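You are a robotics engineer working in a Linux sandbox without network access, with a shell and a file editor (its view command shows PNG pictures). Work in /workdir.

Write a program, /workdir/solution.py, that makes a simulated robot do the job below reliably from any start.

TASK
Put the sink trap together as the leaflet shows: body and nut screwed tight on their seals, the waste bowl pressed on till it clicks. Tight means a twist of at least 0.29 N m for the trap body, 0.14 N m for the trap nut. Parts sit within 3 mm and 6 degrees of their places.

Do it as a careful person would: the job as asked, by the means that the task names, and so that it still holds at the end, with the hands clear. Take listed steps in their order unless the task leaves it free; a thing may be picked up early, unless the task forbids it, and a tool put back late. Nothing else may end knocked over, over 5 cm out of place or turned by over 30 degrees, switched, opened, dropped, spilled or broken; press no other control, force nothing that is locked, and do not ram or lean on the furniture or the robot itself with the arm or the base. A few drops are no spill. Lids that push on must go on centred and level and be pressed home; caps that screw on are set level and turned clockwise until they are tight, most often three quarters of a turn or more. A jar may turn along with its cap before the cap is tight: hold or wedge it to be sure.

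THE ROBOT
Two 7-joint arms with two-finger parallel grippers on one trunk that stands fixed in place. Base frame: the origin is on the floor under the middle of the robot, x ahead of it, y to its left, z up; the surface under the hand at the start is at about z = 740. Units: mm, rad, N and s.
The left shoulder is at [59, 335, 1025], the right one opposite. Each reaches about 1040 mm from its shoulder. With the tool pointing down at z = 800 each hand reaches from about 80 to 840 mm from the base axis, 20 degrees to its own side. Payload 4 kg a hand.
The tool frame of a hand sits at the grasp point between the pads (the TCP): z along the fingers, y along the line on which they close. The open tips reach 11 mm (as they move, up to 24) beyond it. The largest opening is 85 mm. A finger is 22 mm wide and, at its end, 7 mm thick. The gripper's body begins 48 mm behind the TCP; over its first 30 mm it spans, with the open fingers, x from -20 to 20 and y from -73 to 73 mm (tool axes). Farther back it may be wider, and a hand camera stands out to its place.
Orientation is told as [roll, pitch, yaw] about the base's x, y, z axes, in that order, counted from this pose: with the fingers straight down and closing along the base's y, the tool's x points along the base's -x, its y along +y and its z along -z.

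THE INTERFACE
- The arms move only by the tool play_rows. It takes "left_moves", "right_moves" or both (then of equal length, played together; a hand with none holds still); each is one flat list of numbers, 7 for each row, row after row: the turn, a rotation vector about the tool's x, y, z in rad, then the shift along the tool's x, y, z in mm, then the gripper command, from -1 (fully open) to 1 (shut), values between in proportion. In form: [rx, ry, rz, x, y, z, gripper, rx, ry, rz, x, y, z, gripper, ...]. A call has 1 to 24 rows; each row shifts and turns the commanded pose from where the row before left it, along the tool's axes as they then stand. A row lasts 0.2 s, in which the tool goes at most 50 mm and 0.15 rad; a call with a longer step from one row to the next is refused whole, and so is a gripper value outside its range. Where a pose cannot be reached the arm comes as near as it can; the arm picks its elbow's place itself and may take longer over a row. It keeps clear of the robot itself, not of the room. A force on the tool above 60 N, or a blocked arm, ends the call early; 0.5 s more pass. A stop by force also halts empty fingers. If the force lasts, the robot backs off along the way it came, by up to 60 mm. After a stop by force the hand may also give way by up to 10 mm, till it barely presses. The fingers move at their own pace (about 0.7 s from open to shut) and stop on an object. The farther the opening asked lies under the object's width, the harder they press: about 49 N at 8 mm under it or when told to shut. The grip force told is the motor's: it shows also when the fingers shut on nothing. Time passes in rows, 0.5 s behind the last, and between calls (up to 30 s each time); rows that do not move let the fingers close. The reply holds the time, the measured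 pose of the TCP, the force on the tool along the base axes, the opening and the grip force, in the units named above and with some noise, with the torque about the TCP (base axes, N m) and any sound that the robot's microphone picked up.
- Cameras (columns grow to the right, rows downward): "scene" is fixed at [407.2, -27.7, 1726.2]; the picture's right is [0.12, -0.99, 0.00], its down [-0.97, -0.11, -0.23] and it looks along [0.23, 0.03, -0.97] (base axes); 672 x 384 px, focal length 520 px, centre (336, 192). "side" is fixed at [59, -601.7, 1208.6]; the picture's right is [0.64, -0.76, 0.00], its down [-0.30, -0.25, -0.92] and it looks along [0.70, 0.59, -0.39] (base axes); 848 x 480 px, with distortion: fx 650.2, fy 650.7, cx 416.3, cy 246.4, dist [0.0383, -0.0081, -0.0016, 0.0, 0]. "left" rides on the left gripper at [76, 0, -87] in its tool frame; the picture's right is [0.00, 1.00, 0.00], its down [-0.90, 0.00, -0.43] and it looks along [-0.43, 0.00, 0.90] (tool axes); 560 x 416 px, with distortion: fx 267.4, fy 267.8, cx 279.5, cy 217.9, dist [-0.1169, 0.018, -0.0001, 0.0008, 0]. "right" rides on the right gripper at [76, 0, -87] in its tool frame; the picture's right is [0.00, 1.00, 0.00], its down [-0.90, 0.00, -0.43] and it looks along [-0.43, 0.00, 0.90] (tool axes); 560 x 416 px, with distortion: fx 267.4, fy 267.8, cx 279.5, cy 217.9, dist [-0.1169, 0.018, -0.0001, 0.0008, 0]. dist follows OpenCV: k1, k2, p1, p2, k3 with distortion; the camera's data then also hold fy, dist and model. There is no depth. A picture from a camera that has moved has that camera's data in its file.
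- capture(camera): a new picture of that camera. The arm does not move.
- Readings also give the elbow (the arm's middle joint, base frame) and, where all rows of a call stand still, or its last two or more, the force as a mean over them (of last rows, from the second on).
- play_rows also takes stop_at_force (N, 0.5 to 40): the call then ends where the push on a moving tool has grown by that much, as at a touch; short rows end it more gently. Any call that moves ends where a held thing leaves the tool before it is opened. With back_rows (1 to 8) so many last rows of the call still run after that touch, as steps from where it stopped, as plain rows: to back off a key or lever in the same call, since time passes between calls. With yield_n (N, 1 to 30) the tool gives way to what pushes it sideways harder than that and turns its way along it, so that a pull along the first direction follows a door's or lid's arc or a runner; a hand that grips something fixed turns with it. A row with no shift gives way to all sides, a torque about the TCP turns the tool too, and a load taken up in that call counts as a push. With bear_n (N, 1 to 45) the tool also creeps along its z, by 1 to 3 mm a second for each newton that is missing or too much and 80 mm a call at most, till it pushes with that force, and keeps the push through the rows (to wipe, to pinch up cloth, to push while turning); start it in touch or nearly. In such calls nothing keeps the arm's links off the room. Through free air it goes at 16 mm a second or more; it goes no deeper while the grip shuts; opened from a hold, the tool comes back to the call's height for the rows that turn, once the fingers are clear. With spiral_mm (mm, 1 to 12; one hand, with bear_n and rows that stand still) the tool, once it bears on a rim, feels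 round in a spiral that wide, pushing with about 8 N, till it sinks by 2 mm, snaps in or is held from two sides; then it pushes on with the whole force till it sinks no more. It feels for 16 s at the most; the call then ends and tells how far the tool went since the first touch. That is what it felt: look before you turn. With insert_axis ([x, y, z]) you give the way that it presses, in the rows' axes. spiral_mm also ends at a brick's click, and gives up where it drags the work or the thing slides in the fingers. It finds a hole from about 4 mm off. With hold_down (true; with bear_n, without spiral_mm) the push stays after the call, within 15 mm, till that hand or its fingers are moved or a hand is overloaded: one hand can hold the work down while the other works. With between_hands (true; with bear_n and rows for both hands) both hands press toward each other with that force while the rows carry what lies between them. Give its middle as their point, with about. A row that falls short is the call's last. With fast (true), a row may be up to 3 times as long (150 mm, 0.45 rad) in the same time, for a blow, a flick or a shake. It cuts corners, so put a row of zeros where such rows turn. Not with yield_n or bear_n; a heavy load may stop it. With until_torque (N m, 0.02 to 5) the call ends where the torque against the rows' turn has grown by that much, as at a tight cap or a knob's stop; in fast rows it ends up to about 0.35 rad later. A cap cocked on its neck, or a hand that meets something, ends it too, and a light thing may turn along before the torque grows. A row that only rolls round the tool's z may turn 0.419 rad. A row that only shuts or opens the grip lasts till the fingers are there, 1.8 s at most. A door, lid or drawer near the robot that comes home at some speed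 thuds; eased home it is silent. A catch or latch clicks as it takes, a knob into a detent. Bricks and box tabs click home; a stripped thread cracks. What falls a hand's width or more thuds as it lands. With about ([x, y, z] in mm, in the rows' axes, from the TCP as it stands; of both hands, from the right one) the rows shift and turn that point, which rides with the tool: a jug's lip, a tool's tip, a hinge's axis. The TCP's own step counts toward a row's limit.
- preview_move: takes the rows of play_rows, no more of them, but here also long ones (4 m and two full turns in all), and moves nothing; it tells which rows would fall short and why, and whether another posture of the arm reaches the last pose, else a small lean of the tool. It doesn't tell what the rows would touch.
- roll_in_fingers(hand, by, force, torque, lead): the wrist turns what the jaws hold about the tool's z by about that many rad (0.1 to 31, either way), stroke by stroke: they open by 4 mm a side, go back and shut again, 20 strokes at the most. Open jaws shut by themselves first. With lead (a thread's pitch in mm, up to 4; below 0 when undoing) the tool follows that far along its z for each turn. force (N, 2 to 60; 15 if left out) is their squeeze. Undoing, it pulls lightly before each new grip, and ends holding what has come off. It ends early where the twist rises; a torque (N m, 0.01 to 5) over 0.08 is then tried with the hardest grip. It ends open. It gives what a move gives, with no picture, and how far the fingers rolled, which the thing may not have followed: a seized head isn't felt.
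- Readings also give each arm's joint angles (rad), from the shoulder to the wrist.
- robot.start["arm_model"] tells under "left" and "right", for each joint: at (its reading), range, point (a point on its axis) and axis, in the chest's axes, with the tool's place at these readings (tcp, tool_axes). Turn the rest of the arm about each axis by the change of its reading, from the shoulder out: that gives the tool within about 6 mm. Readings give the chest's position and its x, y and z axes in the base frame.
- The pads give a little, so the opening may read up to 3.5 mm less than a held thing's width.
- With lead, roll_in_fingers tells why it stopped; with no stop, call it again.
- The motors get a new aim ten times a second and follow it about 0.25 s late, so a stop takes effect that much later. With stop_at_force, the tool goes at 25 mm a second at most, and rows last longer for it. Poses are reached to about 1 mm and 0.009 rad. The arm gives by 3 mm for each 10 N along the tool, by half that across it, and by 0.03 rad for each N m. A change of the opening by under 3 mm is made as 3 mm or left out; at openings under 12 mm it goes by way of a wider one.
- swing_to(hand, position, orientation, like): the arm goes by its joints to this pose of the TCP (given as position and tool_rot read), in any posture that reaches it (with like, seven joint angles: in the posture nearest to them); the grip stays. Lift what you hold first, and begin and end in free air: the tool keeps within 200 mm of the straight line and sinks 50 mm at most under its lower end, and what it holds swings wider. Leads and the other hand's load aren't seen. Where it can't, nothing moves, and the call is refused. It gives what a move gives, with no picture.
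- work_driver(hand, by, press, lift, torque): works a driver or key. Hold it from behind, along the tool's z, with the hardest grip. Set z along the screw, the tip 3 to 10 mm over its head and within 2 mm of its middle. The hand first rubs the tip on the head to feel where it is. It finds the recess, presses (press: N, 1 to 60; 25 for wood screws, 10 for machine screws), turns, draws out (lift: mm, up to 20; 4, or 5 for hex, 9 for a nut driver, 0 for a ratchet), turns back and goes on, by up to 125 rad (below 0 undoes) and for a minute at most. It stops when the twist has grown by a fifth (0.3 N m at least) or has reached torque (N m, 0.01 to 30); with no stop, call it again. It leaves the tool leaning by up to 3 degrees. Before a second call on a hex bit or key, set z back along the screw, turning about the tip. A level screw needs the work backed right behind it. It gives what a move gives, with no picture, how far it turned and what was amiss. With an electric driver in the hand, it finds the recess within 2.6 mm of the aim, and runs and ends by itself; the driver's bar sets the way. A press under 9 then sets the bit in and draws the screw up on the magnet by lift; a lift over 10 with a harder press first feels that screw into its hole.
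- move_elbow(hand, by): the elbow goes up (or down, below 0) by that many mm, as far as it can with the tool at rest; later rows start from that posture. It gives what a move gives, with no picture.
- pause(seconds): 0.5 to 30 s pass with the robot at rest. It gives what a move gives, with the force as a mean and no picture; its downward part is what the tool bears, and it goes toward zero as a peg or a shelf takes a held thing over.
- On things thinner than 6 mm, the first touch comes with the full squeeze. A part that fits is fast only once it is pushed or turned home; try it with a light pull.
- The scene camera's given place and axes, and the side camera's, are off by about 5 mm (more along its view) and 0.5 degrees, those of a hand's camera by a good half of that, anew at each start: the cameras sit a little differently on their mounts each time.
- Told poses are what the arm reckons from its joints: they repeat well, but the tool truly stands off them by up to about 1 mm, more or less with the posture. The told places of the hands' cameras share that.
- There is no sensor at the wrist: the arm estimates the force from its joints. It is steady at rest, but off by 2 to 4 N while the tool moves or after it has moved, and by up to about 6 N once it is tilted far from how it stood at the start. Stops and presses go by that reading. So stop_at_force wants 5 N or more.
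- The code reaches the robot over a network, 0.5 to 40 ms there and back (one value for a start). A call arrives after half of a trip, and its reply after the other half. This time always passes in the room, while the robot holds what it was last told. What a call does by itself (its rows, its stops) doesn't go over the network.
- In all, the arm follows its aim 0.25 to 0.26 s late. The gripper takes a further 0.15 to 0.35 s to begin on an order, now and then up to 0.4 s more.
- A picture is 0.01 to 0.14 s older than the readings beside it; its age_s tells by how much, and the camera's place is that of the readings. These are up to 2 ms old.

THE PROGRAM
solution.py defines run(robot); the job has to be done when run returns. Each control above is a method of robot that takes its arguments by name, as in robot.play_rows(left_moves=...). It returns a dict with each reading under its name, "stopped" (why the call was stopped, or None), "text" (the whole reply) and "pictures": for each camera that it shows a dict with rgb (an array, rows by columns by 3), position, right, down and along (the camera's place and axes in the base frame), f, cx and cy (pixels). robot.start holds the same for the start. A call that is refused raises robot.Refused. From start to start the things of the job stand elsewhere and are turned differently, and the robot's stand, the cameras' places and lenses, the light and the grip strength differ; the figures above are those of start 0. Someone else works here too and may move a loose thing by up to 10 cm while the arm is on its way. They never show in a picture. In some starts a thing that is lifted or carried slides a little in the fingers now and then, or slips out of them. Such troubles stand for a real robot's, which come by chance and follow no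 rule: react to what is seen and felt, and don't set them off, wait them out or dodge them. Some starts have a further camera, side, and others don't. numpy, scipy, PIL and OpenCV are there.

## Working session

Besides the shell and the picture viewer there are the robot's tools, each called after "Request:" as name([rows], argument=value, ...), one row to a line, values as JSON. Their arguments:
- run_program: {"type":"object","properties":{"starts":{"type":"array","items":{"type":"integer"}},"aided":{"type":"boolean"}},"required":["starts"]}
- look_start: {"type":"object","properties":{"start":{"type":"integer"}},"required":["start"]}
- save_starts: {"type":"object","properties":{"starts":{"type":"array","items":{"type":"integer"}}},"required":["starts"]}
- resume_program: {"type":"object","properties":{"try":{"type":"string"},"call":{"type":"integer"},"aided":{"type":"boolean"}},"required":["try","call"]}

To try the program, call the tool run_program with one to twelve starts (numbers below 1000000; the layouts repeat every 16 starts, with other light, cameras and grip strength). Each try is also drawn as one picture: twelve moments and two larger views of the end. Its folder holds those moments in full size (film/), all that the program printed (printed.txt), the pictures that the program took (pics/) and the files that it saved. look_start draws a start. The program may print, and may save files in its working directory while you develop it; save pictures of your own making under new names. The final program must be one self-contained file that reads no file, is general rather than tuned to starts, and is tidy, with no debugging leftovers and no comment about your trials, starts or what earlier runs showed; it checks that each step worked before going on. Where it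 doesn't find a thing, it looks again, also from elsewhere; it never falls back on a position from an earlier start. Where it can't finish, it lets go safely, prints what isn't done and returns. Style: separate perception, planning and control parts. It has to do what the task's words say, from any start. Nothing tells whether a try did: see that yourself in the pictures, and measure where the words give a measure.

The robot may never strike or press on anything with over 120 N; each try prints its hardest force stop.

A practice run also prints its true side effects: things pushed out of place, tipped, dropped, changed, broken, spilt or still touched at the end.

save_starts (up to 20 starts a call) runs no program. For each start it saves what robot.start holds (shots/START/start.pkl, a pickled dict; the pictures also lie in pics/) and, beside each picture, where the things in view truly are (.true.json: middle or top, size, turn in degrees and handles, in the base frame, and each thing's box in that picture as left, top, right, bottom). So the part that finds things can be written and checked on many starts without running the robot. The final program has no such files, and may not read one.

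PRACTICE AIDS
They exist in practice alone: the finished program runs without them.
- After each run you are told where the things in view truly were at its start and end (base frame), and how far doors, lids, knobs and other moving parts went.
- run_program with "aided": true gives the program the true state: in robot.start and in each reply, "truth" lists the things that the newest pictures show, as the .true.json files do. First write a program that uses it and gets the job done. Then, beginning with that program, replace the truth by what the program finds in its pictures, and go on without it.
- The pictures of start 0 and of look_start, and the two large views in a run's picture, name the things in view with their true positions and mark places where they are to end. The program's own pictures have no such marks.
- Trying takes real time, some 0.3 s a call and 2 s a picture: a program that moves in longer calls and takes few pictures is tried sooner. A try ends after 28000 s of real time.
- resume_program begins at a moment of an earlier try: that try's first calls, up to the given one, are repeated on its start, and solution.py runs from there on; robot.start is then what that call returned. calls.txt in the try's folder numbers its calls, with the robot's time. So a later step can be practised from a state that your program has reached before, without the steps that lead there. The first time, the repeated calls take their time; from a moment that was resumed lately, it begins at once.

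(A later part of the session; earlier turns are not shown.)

```bash
cd /workdir; ls; wc -l src/*; cat src/55_skills.py
```

```text
dev
pics
runs
shots
solution.py
src
start0
view
   13 src/00_head.py
  109 src/10_geometry.py
  266 src/20_models.py
  219 src/30_vision.py
  220 src/35_find.py
  134 src/38_bench.py
  251 src/40_control.py
  251 src/50_plan.py
  443 src/55_skills.py
  243 src/60_job.py
 2149 total


# ======================================================================================
# Skills: moving about, handling loose parts, working on the trap
# ======================================================================================

DOWN_POSTURE = (-0.3, 0.5, -0.8, 1.55, 0.37, 1.25, 2.55)
SIDE_POSTURE = (-0.85, 1.05, -0.7, 2.05, -0.82, 0.9, 2.6)
TRAY_LOOKOUTS = ((600, 200, 1000), (480, 130, 1000), (560, 330, 980), (660, 110, 970))
FRONT_LOOKOUTS = ((560, 480, 1000), (350, 400, 1000), (350, 150, 1000))
CLOSE_LOOKS = ((-20, 70, 0), (-20, -70, 0), (0, 0, 0))
PUSHES = (12, 20, 28, 36, 45)


class Hands:
    """Both arms at the bench: how they move about, and how they find, take and put down loose parts."""

    def __init__(self, robot):
        self.rig, self.bench = Rig(robot), Bench()
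        self.left, self.right = self.rig.arms
        self.failed_grasps = []

    def obstacles(self, arm, without=None):
        return self.bench.things(without) + [self.rig.other(arm).gripper]

    def travel(self, arm, goal):
        """Take a downward hand to a pose: empty well above the parts, loaded low over the table."""
        if arm.load:
            lowest = CARRY_HEIGHT + max(pose.p[2] - arm.load.carried_by(pose).bottom for pose in (arm.pose, goal))
            speed, margin = 35.0, 10.0
        else:
            lowest, speed, margin = min(HOVER_HEIGHT, goal.p[2]), 45.0, 20.0
        arm.move(*plan_route(arm, arm.within_reach(goal), lowest, self.obstacles(arm), margin), speed=speed)

    def go_home(self, arm):
        """Bring an empty hand to its resting pose, pointing down in a known posture."""
        if arm.points_down:
            self.travel(arm, home_pose(arm, arm.yaw_of(arm.aim)))
        else:
            arm.move(far_watch_pose(arm))
        arm.swing(home_pose(arm), DOWN_POSTURE)

    def go_watch(self, arm):
        """Bring an empty hand to where its camera sees the trap from the side."""
        if arm.points_down:
            self.travel(arm, home_pose(arm, arm.yaw_of(arm.aim)))
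            arm.swing(far_watch_pose(arm), SIDE_POSTURE)
        arm.open_to(OPEN)
        goal = watch_pose(arm, self.bench.trap)
        if np.linalg.norm(goal.p - arm.aim.p) > 8:
            arm.move(goal)

    def point_down(self, arm):
        if not arm.points_down:
            self.go_home(arm)

    def take_sides(self, arm):
        """Make one hand the worker, pointing down, and the other the watcher."""
        self.point_down(arm)
        self.go_watch(self.rig.other(arm))

    def hand_for(self, worker, place):
        """The hand that is to work at a place, with the other one out of its way."""
        inward = -place[1] * worker.sign
        at_hand = inward < 0 or inward < 160 and worker.reaches(pointing_down(place).at_height(TABLE + 80))
        arm = worker if at_hand else self.rig.other(worker)
        other = self.rig.other(arm)
        if place[1] * arm.sign < 40 or other.points_down and other.pose.p[1] * other.sign < 200:
            self.point_down(other)
            if np.linalg.norm(aside_pose(other).p - other.aim.p) > 20:
                self.travel(other, aside_pose(other))
        self.point_down(arm)
        return arm

    def look_down_on(self, arm, place):
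        goal = arm.within_reach(pointing_down(place).at_height(HOVER_HEIGHT), spare=20.0)
        self.travel(arm, lifted_clear(goal, arm.gap, self.obstacles(arm), 15.0))
        return arm.look()

    def close_views(self, arm, place):
        arm.open_to(OPEN)
        return [self.look_down_on(arm, place + offset) for offset in CLOSE_LOOKS]

    def overview(self, lookouts):
        """Pictures of the table from both hands, each on its own side."""
        views = []
        for x, y, z in lookouts:
            for arm in self.rig.arms:
                self.travel(arm, pointing_down([x, y * arm.sign, z]))
                views.append(arm.look(slack=1.0))
        return views

    def likely_places(self, part):
        """Where to look for a part: where it was last, then wherever on the table there is something like it."""
        if part in self.bench.mislaid:
            yield self.bench.mislaid[part]
        for arm in self.rig.arms:
            self.go_home(arm)
            arm.open_to(OPEN)
        views = self.overview(TRAY_LOOKOUTS + FRONT_LOOKOUTS)
        yield from (sighting.placed.middle for sighting in self.bench.candidates(views, part, TABLE_BOUNDS)[:3])

    def find(self, worker, part):
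        """Bring a hand over a loose part and measure how it lies. Returns that hand."""
        bench = self.bench
        if part in bench.loose:
            arm = self.hand_for(worker, bench.loose[part].middle)
            if bench.locate(self.look_down_on(arm, bench.loose[part].middle), part, reach=20):
                return arm
            bench.mislay(part)
        for place in self.likely_places(part):
            for _ in range(3):
                arm = self.hand_for(worker, place)
                if not bench.identify(self.close_views(arm, place), part, place):
                    break
                looked_at, place = place, bench.loose[part].middle
                if np.linalg.norm((place - looked_at)[:2]) < 40:
                    return arm
                bench.mislay(part)
        if bench.fitted:
            bench.note(bench.seat_of(part))
        raise Trouble(f"the {part.name} was not found")

    def pick(self, worker, part):
        """Take a part squarely. One that is askew, cramped or beyond the worker's reach is first set down anew."""
        bench = self.bench
        for _ in range(7):
            riding = bench.on_trap(part)
            arm = worker if riding else self.find(worker, part)
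            placed = bench.loose[part]
            grasps = square_grasps(arm, placed) + slanting_grasps(placed)
            grasps = plan_grasps(arm, grasps, self.obstacles(arm, part), self.failed_grasps)
            cramped = bench.fitted and bench.off_axis(placed) < 100 and not (grasps and grasps[0].square)
            if cramped and not riding and not bench.trap_astray:
                self.slide_trap(arm, plan_room_for(placed))
                bench.mislay(part)
                continue
            grasp = self.come_near(arm, part, grasps)
            self.take(arm, grasp if riding else self.aimed_anew(arm, grasp), bench.top + 12 if riding else CARRY_HEIGHT)
            if arm is worker and grasp.square and not bench.trap_astray:
                return
            self.put_down(arm, plan_set_down(arm, bench.things()))
            if bench.trap_astray:
                self.slide_trap(arm, WORK_SPOT)
        raise Trouble(f"the {part.name} could not be stood up")

    def come_near(self, arm, part, grasps):
        """Choose the first grasp that the arm gets to, and come down to just short of it."""
        for grasp in grasps[:24]:
            over = grasp.approach.at_height(max(arm.aim.p[2], grasp.approach.p[2]))
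            if arm.can_pass(arm.within_reach(over), grasp.approach, grasp.pose):
                break
        else:
            self.bench.mislay(part)
            raise Trouble(f"there is no way to take the {part.name}")
        self.failed_grasps.append(grasp)
        arm.open_to(grasp.opening)
        self.travel(arm, over)
        if arm.feel(grasp.approach, force=10.0):
            self.bench.mislay(part)
            raise Trouble(f"something stands in the way to the {part.name}")
        return grasp

    def aimed_anew(self, arm, grasp):
        """A grasp on a loose part, corrected by a last look from close by."""
        part = grasp.part
        still_there = self.bench.locate(arm.look(), part, reach=8)
        grasp = Grasp(self.bench.loose[part], grasp.pose.R, grasp.slide)
        self.bench.mislay(part)
        if not still_there:
            raise Trouble(f"the {part.name} is no longer where it was")
        return grasp

    def take(self, arm, grasp, height):
        """Come down round a part, grip it and lift it until its lowest point is at about a height."""
        self.reach_round(arm, grasp)
        self.close_on(arm)
        arm.load = grasp.load(arm.pose)
        self.bench.mislay(grasp.part)
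        self.failed_grasps.pop()
        arm.move(arm.aim.raised(max(12.0, height - grasp.placed.bottom)), speed=10.0)
        self.check_load(arm)

    def reach_round(self, arm, grasp):
        """Lower the open fingers on either side of a part."""
        arm.grasp = grasp
        arm.open_to(grasp.opening)
        arm.settle(grasp.approach, tolerance=0.8)
        if arm.feel(grasp.pose) and grasp.pose.to_local(arm.pose.p)[2] < -2:
            raise Trouble(f"the fingers met something on their way round the {grasp.part.name}")
        if grasp.part not in SEALS:
            arm.settle(grasp.pose, tolerance=0.7)

    def close_on(self, arm):
        """Shut the jaws on the part between them."""
        if not arm.grasp.holds(arm.grip(SHUT)):
            raise Trouble(f"the jaws did not shut on the {arm.grasp.part.name} as they should")

    def check_load(self, arm):
        if not arm.grasp.holds(arm.gap):
            raise Lost(f"the {arm.load.part.name} is not in the fingers")

    def let_go(self, arm, rise=0.0):
        """Open the fingers and draw back until they are clear of the part, and by at least rise."""
        if arm.load:
            self.bench.note(arm.held)
            arm.load = None
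        arm.grip(arm.grasp.opening)
        arm.back_off(max(rise, arm.grasp.rise))

    def put_down(self, arm, goal):
        """Set the held part on the table, which it meets with the tool at about a given pose."""
        part, square = arm.load.part, arm.grasp.square
        self.travel(arm, goal.raised(22))
        self.check_load(arm)
        arm.feel(goal.raised(-3 if square else -10), speed=2.0)
        self.let_go(arm)
        if square:
            self.bench.note(stood_up(self.bench.loose[part]))
        else:
            self.bench.mislay(part)

    def follow_trap(self, sighting):
        if sighting.score < FOLLOWED:
            raise Displaced("the trap is not where it was")
        self.bench.note_trap(sighting.placed.pose)

    def slide_trap(self, worker, spot):
        """Take the trap by its topmost firm part and slide it over the table to a spot."""
        bench = self.bench
        part = next(part for part in reversed(bench.fitted) if part not in (*SEALS, STRAINER, STOPPER))
        arm = self.hand_for(worker, bench.base.p)
        arm.open_to(OPEN)
        view, loose = self.look_down_on(arm, bench.base.p), list(bench.loose.values())
        self.follow_trap(find_near([view], bench.trap, loose, reach=12.0, lift=0.4, turned=False))
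        grasps = plan_grasps(arm, square_grasps(arm, bench.seat_of(part)), loose, self.failed_grasps)
        self.reach_round(arm, self.come_near(arm, part, grasps))
        self.close_on(arm)
        self.failed_grasps.pop()
        arm.move(arm.aim.shifted(spot - bench.base.p), speed=8.0)
        bench.note_trap(Pose(arm.pose.p, bench.base.R))
        self.let_go(arm, bench.top + 34 - arm.pose.p[2])


class Fitter(Hands):
    """Work on the trap: one hand sets on, pushes or turns a part, while the other watches or holds."""

    def __init__(self, robot):
        super().__init__(robot)
        self.vice = None
        self.misfit = False

    def side_views(self, arm):
        """Pictures from a working hand and from the hand that watches it."""
        return [arm.look(), self.rig.other(arm).look(slack=1.0)]

    def come_over_trap(self, arm, height, yaw):
        self.take_sides(arm)
        self.travel(arm, pointing_down(self.bench.base.p, yaw).at_height(height))

    def sight_trap(self, arm):
        self.follow_trap(find_near(self.side_views(arm), self.bench.trap, reach=12.0, lift=0.4, turned=False))

    def sight_rider(self, arm, part, askew=False):
        """See how a part sits on the trap. Returns its middle's height over its seat, or None."""
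        trap, rider = find_trap_and_rider(self.side_views(arm), self.bench.trap, part, askew)
        self.follow_trap(trap)
        if rider.score < FOLLOWED:
            return None
        self.bench.note(rider.placed)
        return rider.placed.middle[2] - part.middle[2] - trap.placed.pose.p[2] - SEAT[part]

    def height_over_seat(self, arm, part):
        above = self.sight_rider(arm, part)
        if above is None:
            raise Trouble(f"the {part.name} does not sit on the trap as it should")
        return above

    def may_stay(self, arm, part, height):
        """Look for a part on the trap. Returns whether it sits there well enough to go on from."""
        bench = self.bench
        self.come_over_trap(arm, max(bench.top, bench.loose[part].skin[:, 2].max()) + 45, 0.0)
        above = self.sight_rider(arm, part, askew=True)
        if above is None:
            bench.mislay(part)
            return False
        if above < 6 and part in (BODY, NUT) or part is BOWL and self.rig.heard_click():
            return True
        off, tilt = bench.off_axis(bench.loose[part]), bench.loose[part].pose.tilt
        if part in (*SEALS, STOPPER):
            return not self.misfit and off < 4
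        return not self.misfit and off < 2 and tilt < 0.06 and above < height - SEAT[part] + 2.5

    def set_on_trap(self, arm, part, height, force=8.0):
        """Fetch a part and set it on the trap with its foot at a height, unless it sits there already."""
        bench = self.bench
        if bench.on_trap(part) and self.may_stay(arm, part, height):
            return
        if part in bench.loose:
            self.take_sides(arm)
        self.pick(arm, part)
        self.line_up(arm)
        self.lower_onto(arm, height, force)
        self.let_go(arm, max(bench.top, arm.held.skin[:, 2].max()) + 36 - arm.pose.p[2])

    def line_up(self, arm):
        """Bring the held part onto the trap's axis, just over its top."""
        bench, part = self.bench, arm.load.part

        def over(height):
            foot = bench.base.at_height(bench.top + height).p
            return tool_for(arm.load, foot, pointing_down(foot))

        self.travel(arm, over(14))
        self.go_watch(self.rig.other(arm))
        for attempt in range(4):
            self.check_load(arm)
            trap, held = find_trap_and_load(self.side_views(arm), bench.trap, arm.held, arm.pose)
            self.follow_trap(trap)
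            if held.score < FOLLOWED:
                raise Trouble(f"the {part.name} does not sit in the fingers as it should")
            arm.load = held.placed.seen_from(arm.pose)
            off = np.linalg.norm((held.placed.pose.p - bench.base.p)[:2])
            if attempt > 0 and off < 0.6:
                return
            arm.settle(over(4), tolerance=0.45)
            if attempt > 0 and off < 1.0:
                return

    def lower_onto(self, arm, height, force):
        """Lower the held part along the trap's axis until its foot is at a height over the table."""
        start, goal = arm.aim, arm.aim.raised(TABLE + height - arm.held.pose.p[2])
        inside = goal.p[2] + min(6.0, 0.75 * (self.bench.trap.part.height - height))
        if arm.load.part in SEALS:
            arm.feel(goal, force=5.0, speed=1.5)
            return
        if arm.feel(goal.raised(-2.0), speed=2.0):
            arm.bear(force)
        if arm.pose.p[2] > inside:
            arm.bear(force + 4, rows=10, spiral_mm=3)
        if arm.pose.p[2] > inside:
            arm.back_off(start.p[2] - arm.pose.p[2] + 5)
            raise Trouble(f"the {arm.load.part.name} does not go into its place")

    def confirm(self, arm, part):
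        if not -4 < self.height_over_seat(arm, part) < 2 or self.bench.loose[part].pose.tilt > 0.07:
            raise Misfit(f"the {part.name} is not in its place")
        self.bench.add(part)

    def push_down(self, arm, gap, yaw, start, end, forces, done):
        """Push with the fingertips, a gap apart round the trap's axis, from one height toward another.

        The push grows through the forces until done() holds. Returns whether it came to that.
        """
        arm.grip(gap)
        arm.roll_to(yaw)
        arm.settle(pointing_down(self.bench.base.p, yaw).at_height(start + fingertip_reach(gap)), tolerance=0.45)
        arm.feel(arm.aim.raised(end - start), force=8.0, speed=2.0)
        for force in forces:
            arm.bear(force, rows=10)
            if done():
                return True
        return False

    def seat_seal(self, arm, seal, gap):
        """Push a seal down its neck with the fingertips until it lies level on its seat."""
        bench, end, home = self.bench, TABLE + SEAT[seal] + seal.height, False
        for attempt in range(5):
            above, placed = self.height_over_seat(arm, seal), bench.loose[seal]
            if home and above < 2.5 and placed.pose.tilt < 0.12:
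                bench.add(seal)
                return
            if bench.off_axis(placed) > 4 or attempt > 1 and placed.bottom > bench.top - 1:
                break
            yaw = yaw_along(arm, heading_of(placed.pose.axis) if placed.pose.tilt > 0.05 else (attempt + 1) * np.pi / 2)
            home = self.push_down(arm, gap, yaw, max(placed.skin[:, 2].max(), bench.top) + 4, end - 0.5,
                                  PUSHES[attempt:], lambda: arm.fingertips < end + 1)
            arm.back_off(6)
            arm.grip(gap + 12)
            arm.move(arm.aim.at_height(bench.top + 40))
        raise Misfit(f"the {seal.name} does not go down to its seat")

    def take_neck(self, arm, above=0.0):
        """Grip the body's neck from above, at the hand's present yaw."""
        self.reach_round(arm, grasp_from_above(self.bench.seat_of(BODY, above), arm.yaw_of(arm.aim)))
        self.close_on(arm)

    def turn_by_neck(self, arm, angle, push, above=0.0):
        """One clockwise stroke on the body's neck.

        A push keeps the cup from turning along; without one, the whole trap turns and is slid
        back to the work spot.
        """
        self.take_neck(arm, above)
        if push:
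            arm.bear(push, rows=int(np.ceil(angle / 0.25)), roll=angle)
        else:
            arm.move(Pose([*WORK_SPOT[:2], arm.aim.p[2]], turn(-angle * UP) @ arm.aim.R), speed=5.0)
        self.bench.note_trap(Pose(arm.pose.p, turn(-angle * UP) @ self.bench.base.R))
        self.let_go(arm)

    def point_spout(self, arm, heading, push=0.0):
        """Turn the trap clockwise on the table until its spout has about this heading."""
        self.come_over_trap(arm, self.bench.top + 34, arm.yaw_of(arm.aim) if arm.points_down else 0.0)
        for _ in range(4):
            angle = (heading_of(self.bench.base.R[:, 0]) - heading + 0.35) % (2 * np.pi) - 0.35
            if angle < 0.35:
                return
            arm.roll_to(min(angle, STROKE) + 0.3)
            self.sight_trap(arm)
            self.turn_by_neck(arm, min(angle, STROKE), push)
        raise Trouble("the trap does not turn")

    def close_vice(self, arm, goal, width):
        """Take hold of the trap from the side."""
        self.vice = arm
        arm.move(goal.advanced(-70))
        if arm.feel(goal, force=9.0) and np.linalg.norm(arm.pose.p - goal.p) > 3:
            raise Trouble("the holding hand does not get round the trap")
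        arm.settle(goal, tolerance=0.6)
        if abs(arm.grip(SHUT) - width) > 3:
            raise Trouble("the holding hand did not shut on the trap")

    def open_vice(self):
        arm, self.vice = self.vice, None
        arm.grip(OPEN)
        arm.back_off(70)
        self.go_watch(arm)

    def tighten(self, arm, wanted, reach):
        """Twist what the hand grips against the holding hand. Returns the greatest twist measured."""
        def twist():
            return (arm.twist() - self.vice.twist()) / 2

        rest = [Pose()] * 3
        arm.play(rest)
        idle, start, peak, stalled = twist(), arm.yaw_of(arm.pose), 0.0, 0
        while peak < wanted and stalled < 8 and start - arm.yaw_of(arm.pose) < reach:
            arm.play([Pose(R=turn((0.01 if peak > 0.15 else 0.022) * UP))] + rest)
            now = twist() - idle
            stalled = stalled + 1 if 0.25 < peak and now < peak + 0.02 else 0
            peak = max(peak, now)
        return peak
```

```bash
cd /workdir; cat src/60_job.py src/50_plan.py
```

```text
# ======================================================================================
# The job
# ======================================================================================

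BODY_TWIST = 0.29
NUT_TWIST = 0.14
ATTEMPTS = 8


class Job(Fitter):
    """The leaflet's steps, each with its checks. Any step can be begun again after a trouble."""

    def get_ready(self):
        """Both hands look over the table, from more places if need be, until all parts are found."""
        for arm in self.rig.arms:
            arm.open_to(OPEN)
            self.go_home(arm)
        views = []
        for lookout in TRAY_LOOKOUTS:
            views += self.overview([lookout])
            self.bench.take_stock(views)
            if len(self.bench.loose) == len(PARTS):
                break

    def set_out_cup(self):
        """The cup is stood in the open, where both hands get at it and check their cameras against it."""
        bench = self.bench
        side = bench.loose[CUP].middle[1] if CUP in bench.loose else 1.0
        for arm in sorted(self.rig.arms, key=lambda arm: -arm.sign * side):
            self.find(arm, CUP)
            if bench.off_axis(bench.loose[CUP]) > 20 or bench.loose[CUP].pose.tilt > 0.02:
                self.pick(arm, CUP)
                self.put_down(arm, tool_for(arm.load, WORK_SPOT, pointing_down(WORK_SPOT)))
                self.find(arm, CUP)
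            if arm.mounting is None:
                self.calibrate_camera(arm, bench.loose[CUP])
        bench.note_trap(bench.loose[CUP].pose)
        bench.add(CUP)

    def calibrate_camera(self, arm, cup):
        if self.bench.off_axis(cup) > 20 or cup.pose.tilt > 0.02:
            raise Trouble("the cup does not stand on the work spot")
        arm.open_to(OPEN)
        views = []
        for ahead in (70, 0):
            arm.move(pointing_down(cup.pose.p + [ahead, 0, 92]))
            views.append(arm.look())
        for yaw in (1.5, 3.0):
            arm.spin_to(arm.sign * yaw)
            views.append(arm.look())
        arm.spin_to(0.0)
        mounting, score = calibrate(views, cup)
        if score < FOUND:
            raise Trouble("the cup did not show clearly from all sides")
        arm.mounting = mounting

    def fit_cup_seal(self):
        """The red seal goes over the cup's neck, down to its shoulder."""
        self.set_on_trap(self.left, CUP_SEAL, CUP.height - 1)
        self.seat_seal(self.left, CUP_SEAL, gap=51.0)

    def fit_body(self):
        """The body is set on the cup's thread and screwed down until it sinks no more."""
        arm, bench, last = self.left, self.bench, np.inf
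        self.set_on_trap(arm, BODY, SEAT[BODY] + 9)
        for _ in range(12):
            arm.roll_to(STROKE + 0.3)
            above = self.height_over_seat(arm, BODY)
            if above < 2.0 and last - above < 0.7:
                bench.note_trap(Pose(bench.base.p, bench.loose[BODY].pose.R))
                bench.add(BODY)
                return
            last = above
            self.turn_by_neck(arm, STROKE, push=15.0, above=above)
        raise Misfit("the trap body does not screw down")

    def tighten_body(self):
        """The body is twisted tight while the other hand holds the cup, with the spout out of its way."""
        arm, bench, yaw = self.left, self.bench, 1.5 * np.pi + 0.2
        self.point_spout(arm, np.radians(115), push=15.0)
        arm.roll_to(yaw)
        self.sight_trap(arm)
        self.take_neck(arm)
        self.close_vice(self.right, cup_vice_pose(self.right, bench.trap), GRIPS[CUP].width)
        twist = self.tighten(arm, BODY_TWIST + 0.23, reach=0.7)
        bench.note_trap(bench.base.turned((arm.yaw_of(arm.pose) - yaw) * UP))
        arm.grip(arm.grasp.opening)
        self.open_vice()
        arm.back_off(arm.grasp.rise)
        if twist < BODY_TWIST + 0.1:
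            raise Trouble("the trap body is not tight yet")
        print(f"The trap body is tight: {twist:.2f} N m.")

    def turn_spout_away(self):
        """The spout is turned away from the left hand, which is to hold the body later."""
        self.point_spout(self.left, np.radians(-90))
        self.left.roll_to(0.0)
        self.sight_trap(self.left)
        self.go_home(self.left)

    def fit_pipe(self):
        """The dip pipe slides into the body, black band up."""
        self.set_on_trap(self.left, PIPE, SEAT[PIPE])
        self.confirm(self.left, PIPE)

    def fit_pipe_seal(self):
        """The blue seal is pushed down the pipe onto the body's neck."""
        self.set_on_trap(self.left, PIPE_SEAL, self.bench.trap.part.height - 2)
        self.seat_seal(self.left, PIPE_SEAL, gap=34.3)

    def fit_nut(self):
        """The nut goes over the pipe and is screwed tight on the blue seal while the body is held."""
        arm, bench = self.right, self.bench
        self.set_on_trap(arm, NUT, SEAT[NUT] + 8.5)
        above = self.height_over_seat(arm, NUT)
        self.close_vice(self.left, barrel_vice_pose(self.left, bench.trap), 52.0)
        self.reach_round(arm, grasp_from_above(bench.seat_of(NUT, above), arm.yaw_of(arm.aim)))
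        for _ in range(4):
            if arm.screw(by=9.0, lead=3.0, torque=0.2):
                break
        arm.roll_to(max(arm.yaw_of(arm.aim), -4.4), per_row=0.15)
        self.close_on(arm)
        twist = self.tighten(arm, NUT_TWIST + 0.2, reach=0.7)
        self.let_go(arm, bench.top + 34 - arm.pose.p[2])
        self.open_vice()
        arm.roll_to(0.0)
        if twist < NUT_TWIST + 0.12:
            raise Trouble("the trap nut is not tight yet")
        self.confirm(arm, NUT)
        print(f"The trap nut is tight: {twist:.2f} N m.")

    def fit_bowl(self):
        """The waste bowl is set on the pipe and pressed until it clicks."""
        arm, rig, top = self.right, self.rig, TABLE + SEAT[BOWL] + BOWL.height
        if not self.bench.on_trap(BOWL):
            self.go_home(arm)
            rig.sounds.clear()
        self.set_on_trap(arm, BOWL, SEAT[BOWL] + 1)
        if not rig.heard_click():
            self.height_over_seat(arm, BOWL)
            if not self.push_down(arm, 45.0, 0.0, top + 6, top - 2, PUSHES[1:], rig.heard_click):
                arm.play([Pose([0, 0, 0.5])] * 5)
            arm.back_off(30)
        if not rig.heard_click():
            raise Misfit("the waste bowl did not click")
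        self.confirm(arm, BOWL)

    def fit_strainer(self):
        """The strainer is laid into the bowl."""
        self.set_on_trap(self.right, STRAINER, SEAT[STRAINER], force=10.0)
        self.confirm(self.right, STRAINER)

    def fit_stopper(self):
        """The stopper is set into the strainer and pressed home; the fingertips feel its height."""
        arm, top = self.right, TABLE + SEAT[STOPPER] + STOPPER.height
        self.set_on_trap(arm, STOPPER, SEAT[STOPPER], force=20.0)
        self.height_over_seat(arm, STOPPER)
        home = self.push_down(arm, SHUT, 0.0, top + 12, top - 2, PUSHES[1:3], lambda: abs(arm.fingertips - top) < 1.8)
        arm.back_off(30)
        if not home:
            raise Misfit("the waste stopper does not go home")
        self.bench.add(STOPPER)

    def stand_clear(self):
        for arm in self.rig.arms:
            self.go_home(arm)

    def steps(self):
        return [self.get_ready, self.set_out_cup, self.fit_cup_seal, self.fit_body, self.tighten_body,
                self.turn_spout_away, self.fit_pipe, self.fit_pipe_seal, self.fit_nut, self.fit_bowl,
                self.fit_strainer, self.fit_stopper, self.stand_clear]

    def release(self, arm, lost):
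        """Free a downward hand. A part that it carries is set on the table; one that is in the trap stays."""
        bench = self.bench
        if not arm.load:
            if arm.reading("grip_force") > 5:
                arm.grip(arm.gap + 18)
            return
        held = arm.held
        if lost or bench.over_trap(held) and held.bottom < bench.top + 1:
            arm.load = None
            bench.note(held)
            arm.grip(arm.grasp.opening)
        else:
            arm.move(arm.aim.raised(10))
            self.put_down(arm, plan_set_down(arm, bench.things()))
        if not bench.on_trap(held.part):
            bench.mislay(held.part)

    def recover(self, trouble):
        """Let go of everything safely and bring the hands to where a step can begin again."""
        bench = self.bench
        for arm in self.rig.arms:
            arm.aim = arm.pose
        self.misfit = isinstance(trouble, Misfit)
        trap_known = not isinstance(trouble, Displaced) or bench.locate_trap(self.side_views(self.left))
        downward = [arm for arm in self.rig.arms if arm.points_down]
        for arm in downward:
            self.release(arm, isinstance(trouble, Lost))
        if self.vice:
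            self.open_vice()
        for arm in downward:
            nearby = [thing.skin[:, 2].max() + 45 for thing in bench.things()
                      if np.linalg.norm((thing.middle - arm.pose.p)[:2]) < 100]
            arm.back_off(8)
            arm.move(arm.aim.at_height(max([arm.aim.p[2], HOVER_HEIGHT, *nearby])), speed=25.0)
        if not trap_known:
            trap_known = bench.locate_trap(self.close_views(self.hand_for(self.left, bench.base.p), bench.base.p))
        if trap_known and bench.trap_astray and not any(map(bench.on_trap, PARTS)):
            self.slide_trap(self.left, WORK_SPOT)

    def carry_out(self, step, trouble=None):
        """Do a step, beginning again after each trouble. Returns the last trouble if it did not get done."""
        self.misfit = False
        for _ in range(ATTEMPTS):
            try:
                if trouble:
                    self.recover(trouble)
                step()
                return None
            except Trouble as new_trouble:
                trouble = new_trouble
                print(f"{name_of(step)}: {trouble}")
        return trouble


def name_of(step):
    return step.__name__.replace("_", " ")


def run(robot):
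    job = Job(robot)
    steps = job.steps()
    for index, step in enumerate(steps):
        trouble = job.carry_out(step)
        if trouble:
            job.carry_out(job.stand_clear, trouble)
            print("Not done: " + ", ".join(map(name_of, steps[index:])))
            return
    print("The trap is put together.")


# ======================================================================================
# Planning: grasps and routes
# ======================================================================================

PARKING_SPOT = np.array([385.0, 140.0, TABLE])
TURNING_SPOT = np.array([375.0, 270.0, TABLE])
HOVER_HEIGHT = TABLE + 150.0
CARRY_HEIGHT = TRAY_RAILS + 10.0
PITCH_RANGE = (-0.7, 0.9)
STROKE = 4.2


class Grip(namedtuple("Grip", "width opening tips offset", defaults=[0.0])):
    """How a part is held.

    The jaws come in at the opening and shut to the width. The fingertips then stand at the height
    tips over the part's foot. A seal is taken by its wall, at an offset from its axis.
    """


GRIPS = {CUP: Grip(58.3, 84, 20.0), CUP_SEAL: Grip(5.8, 18, 0.8, offset=26.0), BODY: Grip(40.0, 58, 58.5),
         PIPE: Grip(32.0, 50, 68.0), PIPE_SEAL: Grip(7.2, 18, 1.2, offset=16.1), NUT: Grip(50.0, 68, 6.0),
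         BOWL: Grip(57.6, 76, 25.0), STRAINER: Grip(58.9, 77, 9.0), STOPPER: Grip(14.0, 32, 16.0)}
EDGEWISE_GRIPS = {CUP_SEAL: Grip(58.0, 80, -8.0), PIPE_SEAL: Grip(39.5, 62, -8.0)}


class Grasp:
    """A hand's way onto a placed part at an orientation R. It is square if it comes along the part's axis.

    A grasp that is not square may be slid along the axis from the part's usual place. A seal that
    stands edgewise to the hand is taken across its whole width.
    """

    def __init__(self, placed, R, slide=0.0):
        self.placed, self.part, self.slide = placed, placed.part, slide
        sine, _, cosine = -placed.pose.axis @ R
        self.grip = (EDGEWISE_GRIPS if self.part in SEALS and cosine < 0.85 else GRIPS)[self.part]
        self.square, self.by_wall = cosine > 0.995, self.grip.offset > 0
        self.opening = self.grip.opening if self.square or self.by_wall else min(2 * self.part.radius + 22, OPEN)
        pads = placed.pose.to_world((self.grip.tips + slide + 11 * abs(sine) + 5 * cosine) * UP)
        if self.by_wall and not self.square:
            # The fingertips' lower corners have to be at the wall.
            pads -= 7 * np.sign(sine) * unit(np.cross(placed.pose.axis, R[:, 1]))
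        self.pose = Pose(pads + self.grip.offset * R[:, 1], R).advanced(5 - fingertip_reach(self.grip.width))
        lowest = placed.bottom + min(abs(self.grip.tips), 3.0)
        self.lifted = 0.0 if self.square else max(lowest - self.outline()[:, 2].min(), 0.0)
        self.pose = self.pose.raised(self.lifted)
        self.rise = max(fingertip_reach(self.opening) + 10 - self.pose.to_local(placed.skin)[:, 2].min(), 24.0)

    @property
    def approach(self):
        """The pose on the way in at which the fingertips are still clear of the part."""
        return self.pose.advanced(-self.rise)

    def outline(self):
        """Points on the hand, both open and shut."""
        return np.concatenate([Gripper(self.pose, gap).skin for gap in (self.opening, self.grip.width)])

    def holds(self, gap):
        """Whether shut jaws this far apart have the part between them."""
        return abs(gap - self.grip.width) < 2.8 if self.square else 1.5 < gap < self.opening - 6

    def load(self, tool):
        """The part in a tool's frame, as the pads centre and straighten it when they shut."""
        pose = self.placed.seen_from(tool).pose
        pads = pose.to_world(pose.to_local([0, 0, 15])[2] * UP)
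        straight = rotvec_of(turn_between(pose.axis, unit(pose.axis * [1, 0, 1])))
        return Placed(self.part, pose.turned(straight, pads).shifted([0, -self.grip.offset - pads[1], 0]))

    def room(self, obstacles):
        """The least distance from the hand, on its way in, to the obstacles; zero if it cannot get in."""
        points = self.outline()
        upper = points[self.pose.to_local(points)[:, 2] < -5]
        if self.lifted > 13 or points[:, 2].min() < self.placed.bottom - 0.5 or upper[:, 2].min() < TRAY_RAILS + 1:
            return 0.0
        if not (self.square or self.by_wall) and clearance([Gripper(self.pose, self.opening)], [self.placed]) < 3:
            return 0.0
        way = (self.pose, self.approach, self.approach.raised(50), self.approach.raised(100))
        return clearance([Gripper(pose, self.opening) for pose in way], obstacles)


def grasp_from_above(placed, yaw):
    return Grasp(placed, pointing_down(UP, yaw).R)


def yaw_along(arm, heading):
    """The handiest yaw at which the jaws close along a heading."""
    return arm.sign * ((arm.sign * (heading - np.pi / 2) + 0.5) % np.pi - 0.5)


def clearance(bodies, obstacles):
    """The least distance from hands and parts to a list of other hands and parts."""
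    centre = np.mean([body.pose.p for body in bodies], axis=0)
    points = np.concatenate([np.zeros((0, 3))] + [thing.skin for thing in obstacles])
    points = points[np.linalg.norm((points - centre)[:, :2], axis=1) < 260]
    return min(body.clearance(points) for body in bodies)


def lifted_clear(pose, gap, obstacles, margin):
    """A hand's pose, raised as far as it takes to keep a margin from the obstacles."""
    while clearance([Gripper(pose, gap)], obstacles) < margin and pose.p[2] < TABLE + 300:
        pose = pose.raised(10.0)
    return pose


def square_grasps(arm, placed):
    """The grasps along the axis of a part that stands about upright."""
    if placed.pose.tilt > 0.64:
        return []
    lean = turn_between(UP, placed.pose.axis)
    return [Grasp(placed, lean @ pointing_down(UP, arm.sign * yaw).R) for yaw in np.arange(-0.4, 5.3, 0.2)]


def slanting_grasps(placed):
    """The other grasps from above whose jaws close about level and across a part's axis."""
    part, axis, turns = placed.part, placed.pose.axis, []
    if placed.pose.tilt > 2.5:
        turns += [turn_between(UP, -axis) @ pointing_down(UP, k * np.pi / 8).R for k in range(16)]
    for lean in (0.0, 0.16, 0.3, 0.5, 0.69, 0.89):
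        for k in range(16 if lean else 1):
            z = np.sin(lean) * level(heading_of(axis) + k * np.pi / 8) - np.cos(lean) * UP
            y = np.cross(z, axis)
            if np.linalg.norm(y) > 0.15 and abs(unit(y)[2]) < 0.35:
                turns += [np.column_stack([np.cross(side, z), side, z]) for side in (unit(y), -unit(y))]
    slides = [slide for slide in (0, 4, -18, -36, -54) if slide == 0 or 4 < GRIPS[part].tips + 11 + slide < part.height]
    return [Grasp(placed, R, slide) for R in turns for slide in slides]


def setting_down(load):
    """The tool's pitch at which a held part is set down, and the part's tilt then.

    It is stood upright if the wrist pitches that far, else laid on its side, else left upside down.
    """
    lean = np.arctan2(load.pose.axis[0], -load.pose.axis[2])
    for tilt, slack in ((0.0, STEADY_TILT[load.part]), (SIDE_TILT[load.part], 0.3), (np.pi, np.pi)):
        pitch = float(np.clip(lean - np.sign(lean) * tilt, *PITCH_RANGE))
        if abs(abs(lean - pitch) - tilt) <= slack:
            return pitch, abs(lean - pitch)


def plan_grasps(arm, grasps, obstacles, failed=()):
    """Those of the grasps that are in reach and leave room round the hand, best first.

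    Best are square grasps, then those from which the part can be set down most upright. A leaning seal
    is best taken on its high side, clear of what it leans on. Ways that have failed at this place come last.
    """
    ranked = []
    for grasp in grasps:
        yaw = arm.sign * arm.yaw_of(grasp.pose)
        in_reach = all(arm.reaches(pose) for pose in (grasp.pose, grasp.approach, grasp.pose.raised(20)))
        room = grasp.room(obstacles) if in_reach and -0.5 < yaw < 5.3 else 0.0
        if room > 1.5:
            merit = min(room, 12.0) - 1.5 * abs(yaw) - 5 * (np.pi - grasp.pose.tilt)
            merit -= 0.3 * grasp.lifted + 0.1 * abs(grasp.slide)
            merit += 20 if grasp.square else -20 * setting_down(grasp.load(grasp.pose))[1]
            merit += 15 * ramp(grasp.outline()[:, 2].min(), TRAY_RAILS - 4, TRAY_RAILS) * (grasp.part in SEALS)
            merit -= sum(30 * ramp(angle_between(grasp.pose.R, other.pose.R), 1.5, 0.0) for other in failed
                         if np.linalg.norm(other.placed.middle - grasp.placed.middle) < 15)
            ranked.append((merit, grasp))
    return [grasp for _, grasp in sorted(ranked, key=lambda pair: -pair[0])]


def plan_room_for(placed):
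    """Where the trap is slid to, away from a part that lies against it."""
    spots = [WORK_SPOT + 85 * level(heading) for heading in np.radians([90, 135, 180, 225, 270])]
    return max(spots, key=lambda spot: np.linalg.norm(spot - placed.middle))


def plan_set_down(arm, things):
    """The tool pose that sets the held part on a free spot of the table, as upright as may be."""
    if arm.grasp.square:
        spot, tool = PARKING_SPOT, tool_for(arm.load, UP, pointing_down(UP))
    else:
        spot, tool = TURNING_SPOT, pointing_down(UP, arm.sign * np.pi / 2, setting_down(arm.load)[0])
    spots = [(spot + [0, step, 0]) * [1, arm.sign, 1] for step in (0, 70, 140)]
    spot = max(spots, key=lambda spot: min([100] + [np.linalg.norm((it.middle - spot)[:2]) for it in things]))
    held = arm.load.carried_by(tool)
    return tool.shifted(held.resting_on(spot).pose.p - held.pose.p)


def plan_route(arm, goal, lowest, obstacles, margin=10.0):
    """Poses that lead to a goal, no higher than the things on the way make necessary.

    The way is a staircase over the straight line, starting at the height lowest; it ends with
    a step down where the goal lies lower.
    """
    start = arm.aim
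    yaw, rest = arm.turning(start, goal)
    count = 2 + int(np.linalg.norm((goal.p - start.p)[:2]) / 15 + (abs(yaw) + np.linalg.norm(rest)) / 0.3)

    def room(pose):
        return clearance([Gripper(pose, arm.gap)] + ([arm.load.carried_by(pose)] if arm.load else []), obstacles)

    def on_line(share, z):
        return arm.between(start, goal, share).at_height(z)

    height, margin = max(lowest, start.p[2]), min(margin, room(goal) - 1)
    height += next((rise for rise in range(0, 90, 5) if room(on_line(0, height + rise)) >= margin), 0)
    margin = min(margin, room(on_line(0, height)))
    shares, corners = np.linspace(0, 1, count), [on_line(0, height)]
    for before, share in zip(shares, shares[1:]):
        if room(on_line(share, height)) >= margin:
            continue
        if goal.p[2] > height and np.linalg.norm((on_line(share, 0).p - goal.p)[:2]) < 130:
            needed = goal.p[2]
        else:
            needed = height
        ahead = shares[(shares >= share) & (shares <= share + 6 / count)]
        while min(room(on_line(s, needed)) for s in ahead) < margin and needed < TABLE + 330:
            needed += 15.0
        corners += [on_line(before, height), on_line(before, needed)]
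        height = needed
    corners += [on_line(1, height), goal]
    previous = [start, *corners]
    return [b for a, b in zip(previous, corners)
            if np.linalg.norm(a.p - b.p) > 1.0 or angle_between(a.R, b.R) > 0.02] or [goal]


def tool_for(load, foot, tool):
    """The tool pose, near a given one, that brings a held part's foot to a point with the part upright."""
    R = turn_between(tool.R @ load.pose.axis, UP) @ tool.R
    return Pose(foot - R @ load.pose.p, R)


def home_pose(arm, yaw=0.0):
    return pointing_down([460, 250 * arm.sign, 1000], yaw)


def aside_pose(arm):
    """Where a hand waits while the other one works in the middle or on its side."""
    return pointing_down([430, 400 * arm.sign, 1000])


def far_watch_pose(arm):
    return pointing_sideways([420, 240 * arm.sign, 980], -arm.sign * np.pi / 2, 0.3)


def watch_pose(arm, trap):
    """Where a hand stands to see the trap from its own side."""
    height = max(90.0, trap.part.height - 50)
    return pointing_sideways(trap.pose.p + [0, 115 * arm.sign, height], -arm.sign * np.pi / 2, 0.15)


def cup_vice_pose(arm, trap):
    return pointing_sideways(trap.pose.p + 24.5 * UP, -arm.sign * np.pi / 2, np.radians(27)).advanced(-5)


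def barrel_vice_pose(arm, trap):
    return pointing_sideways(trap.pose.p + 77 * UP, -arm.sign * np.pi / 2, 0.05).advanced(-8)
```

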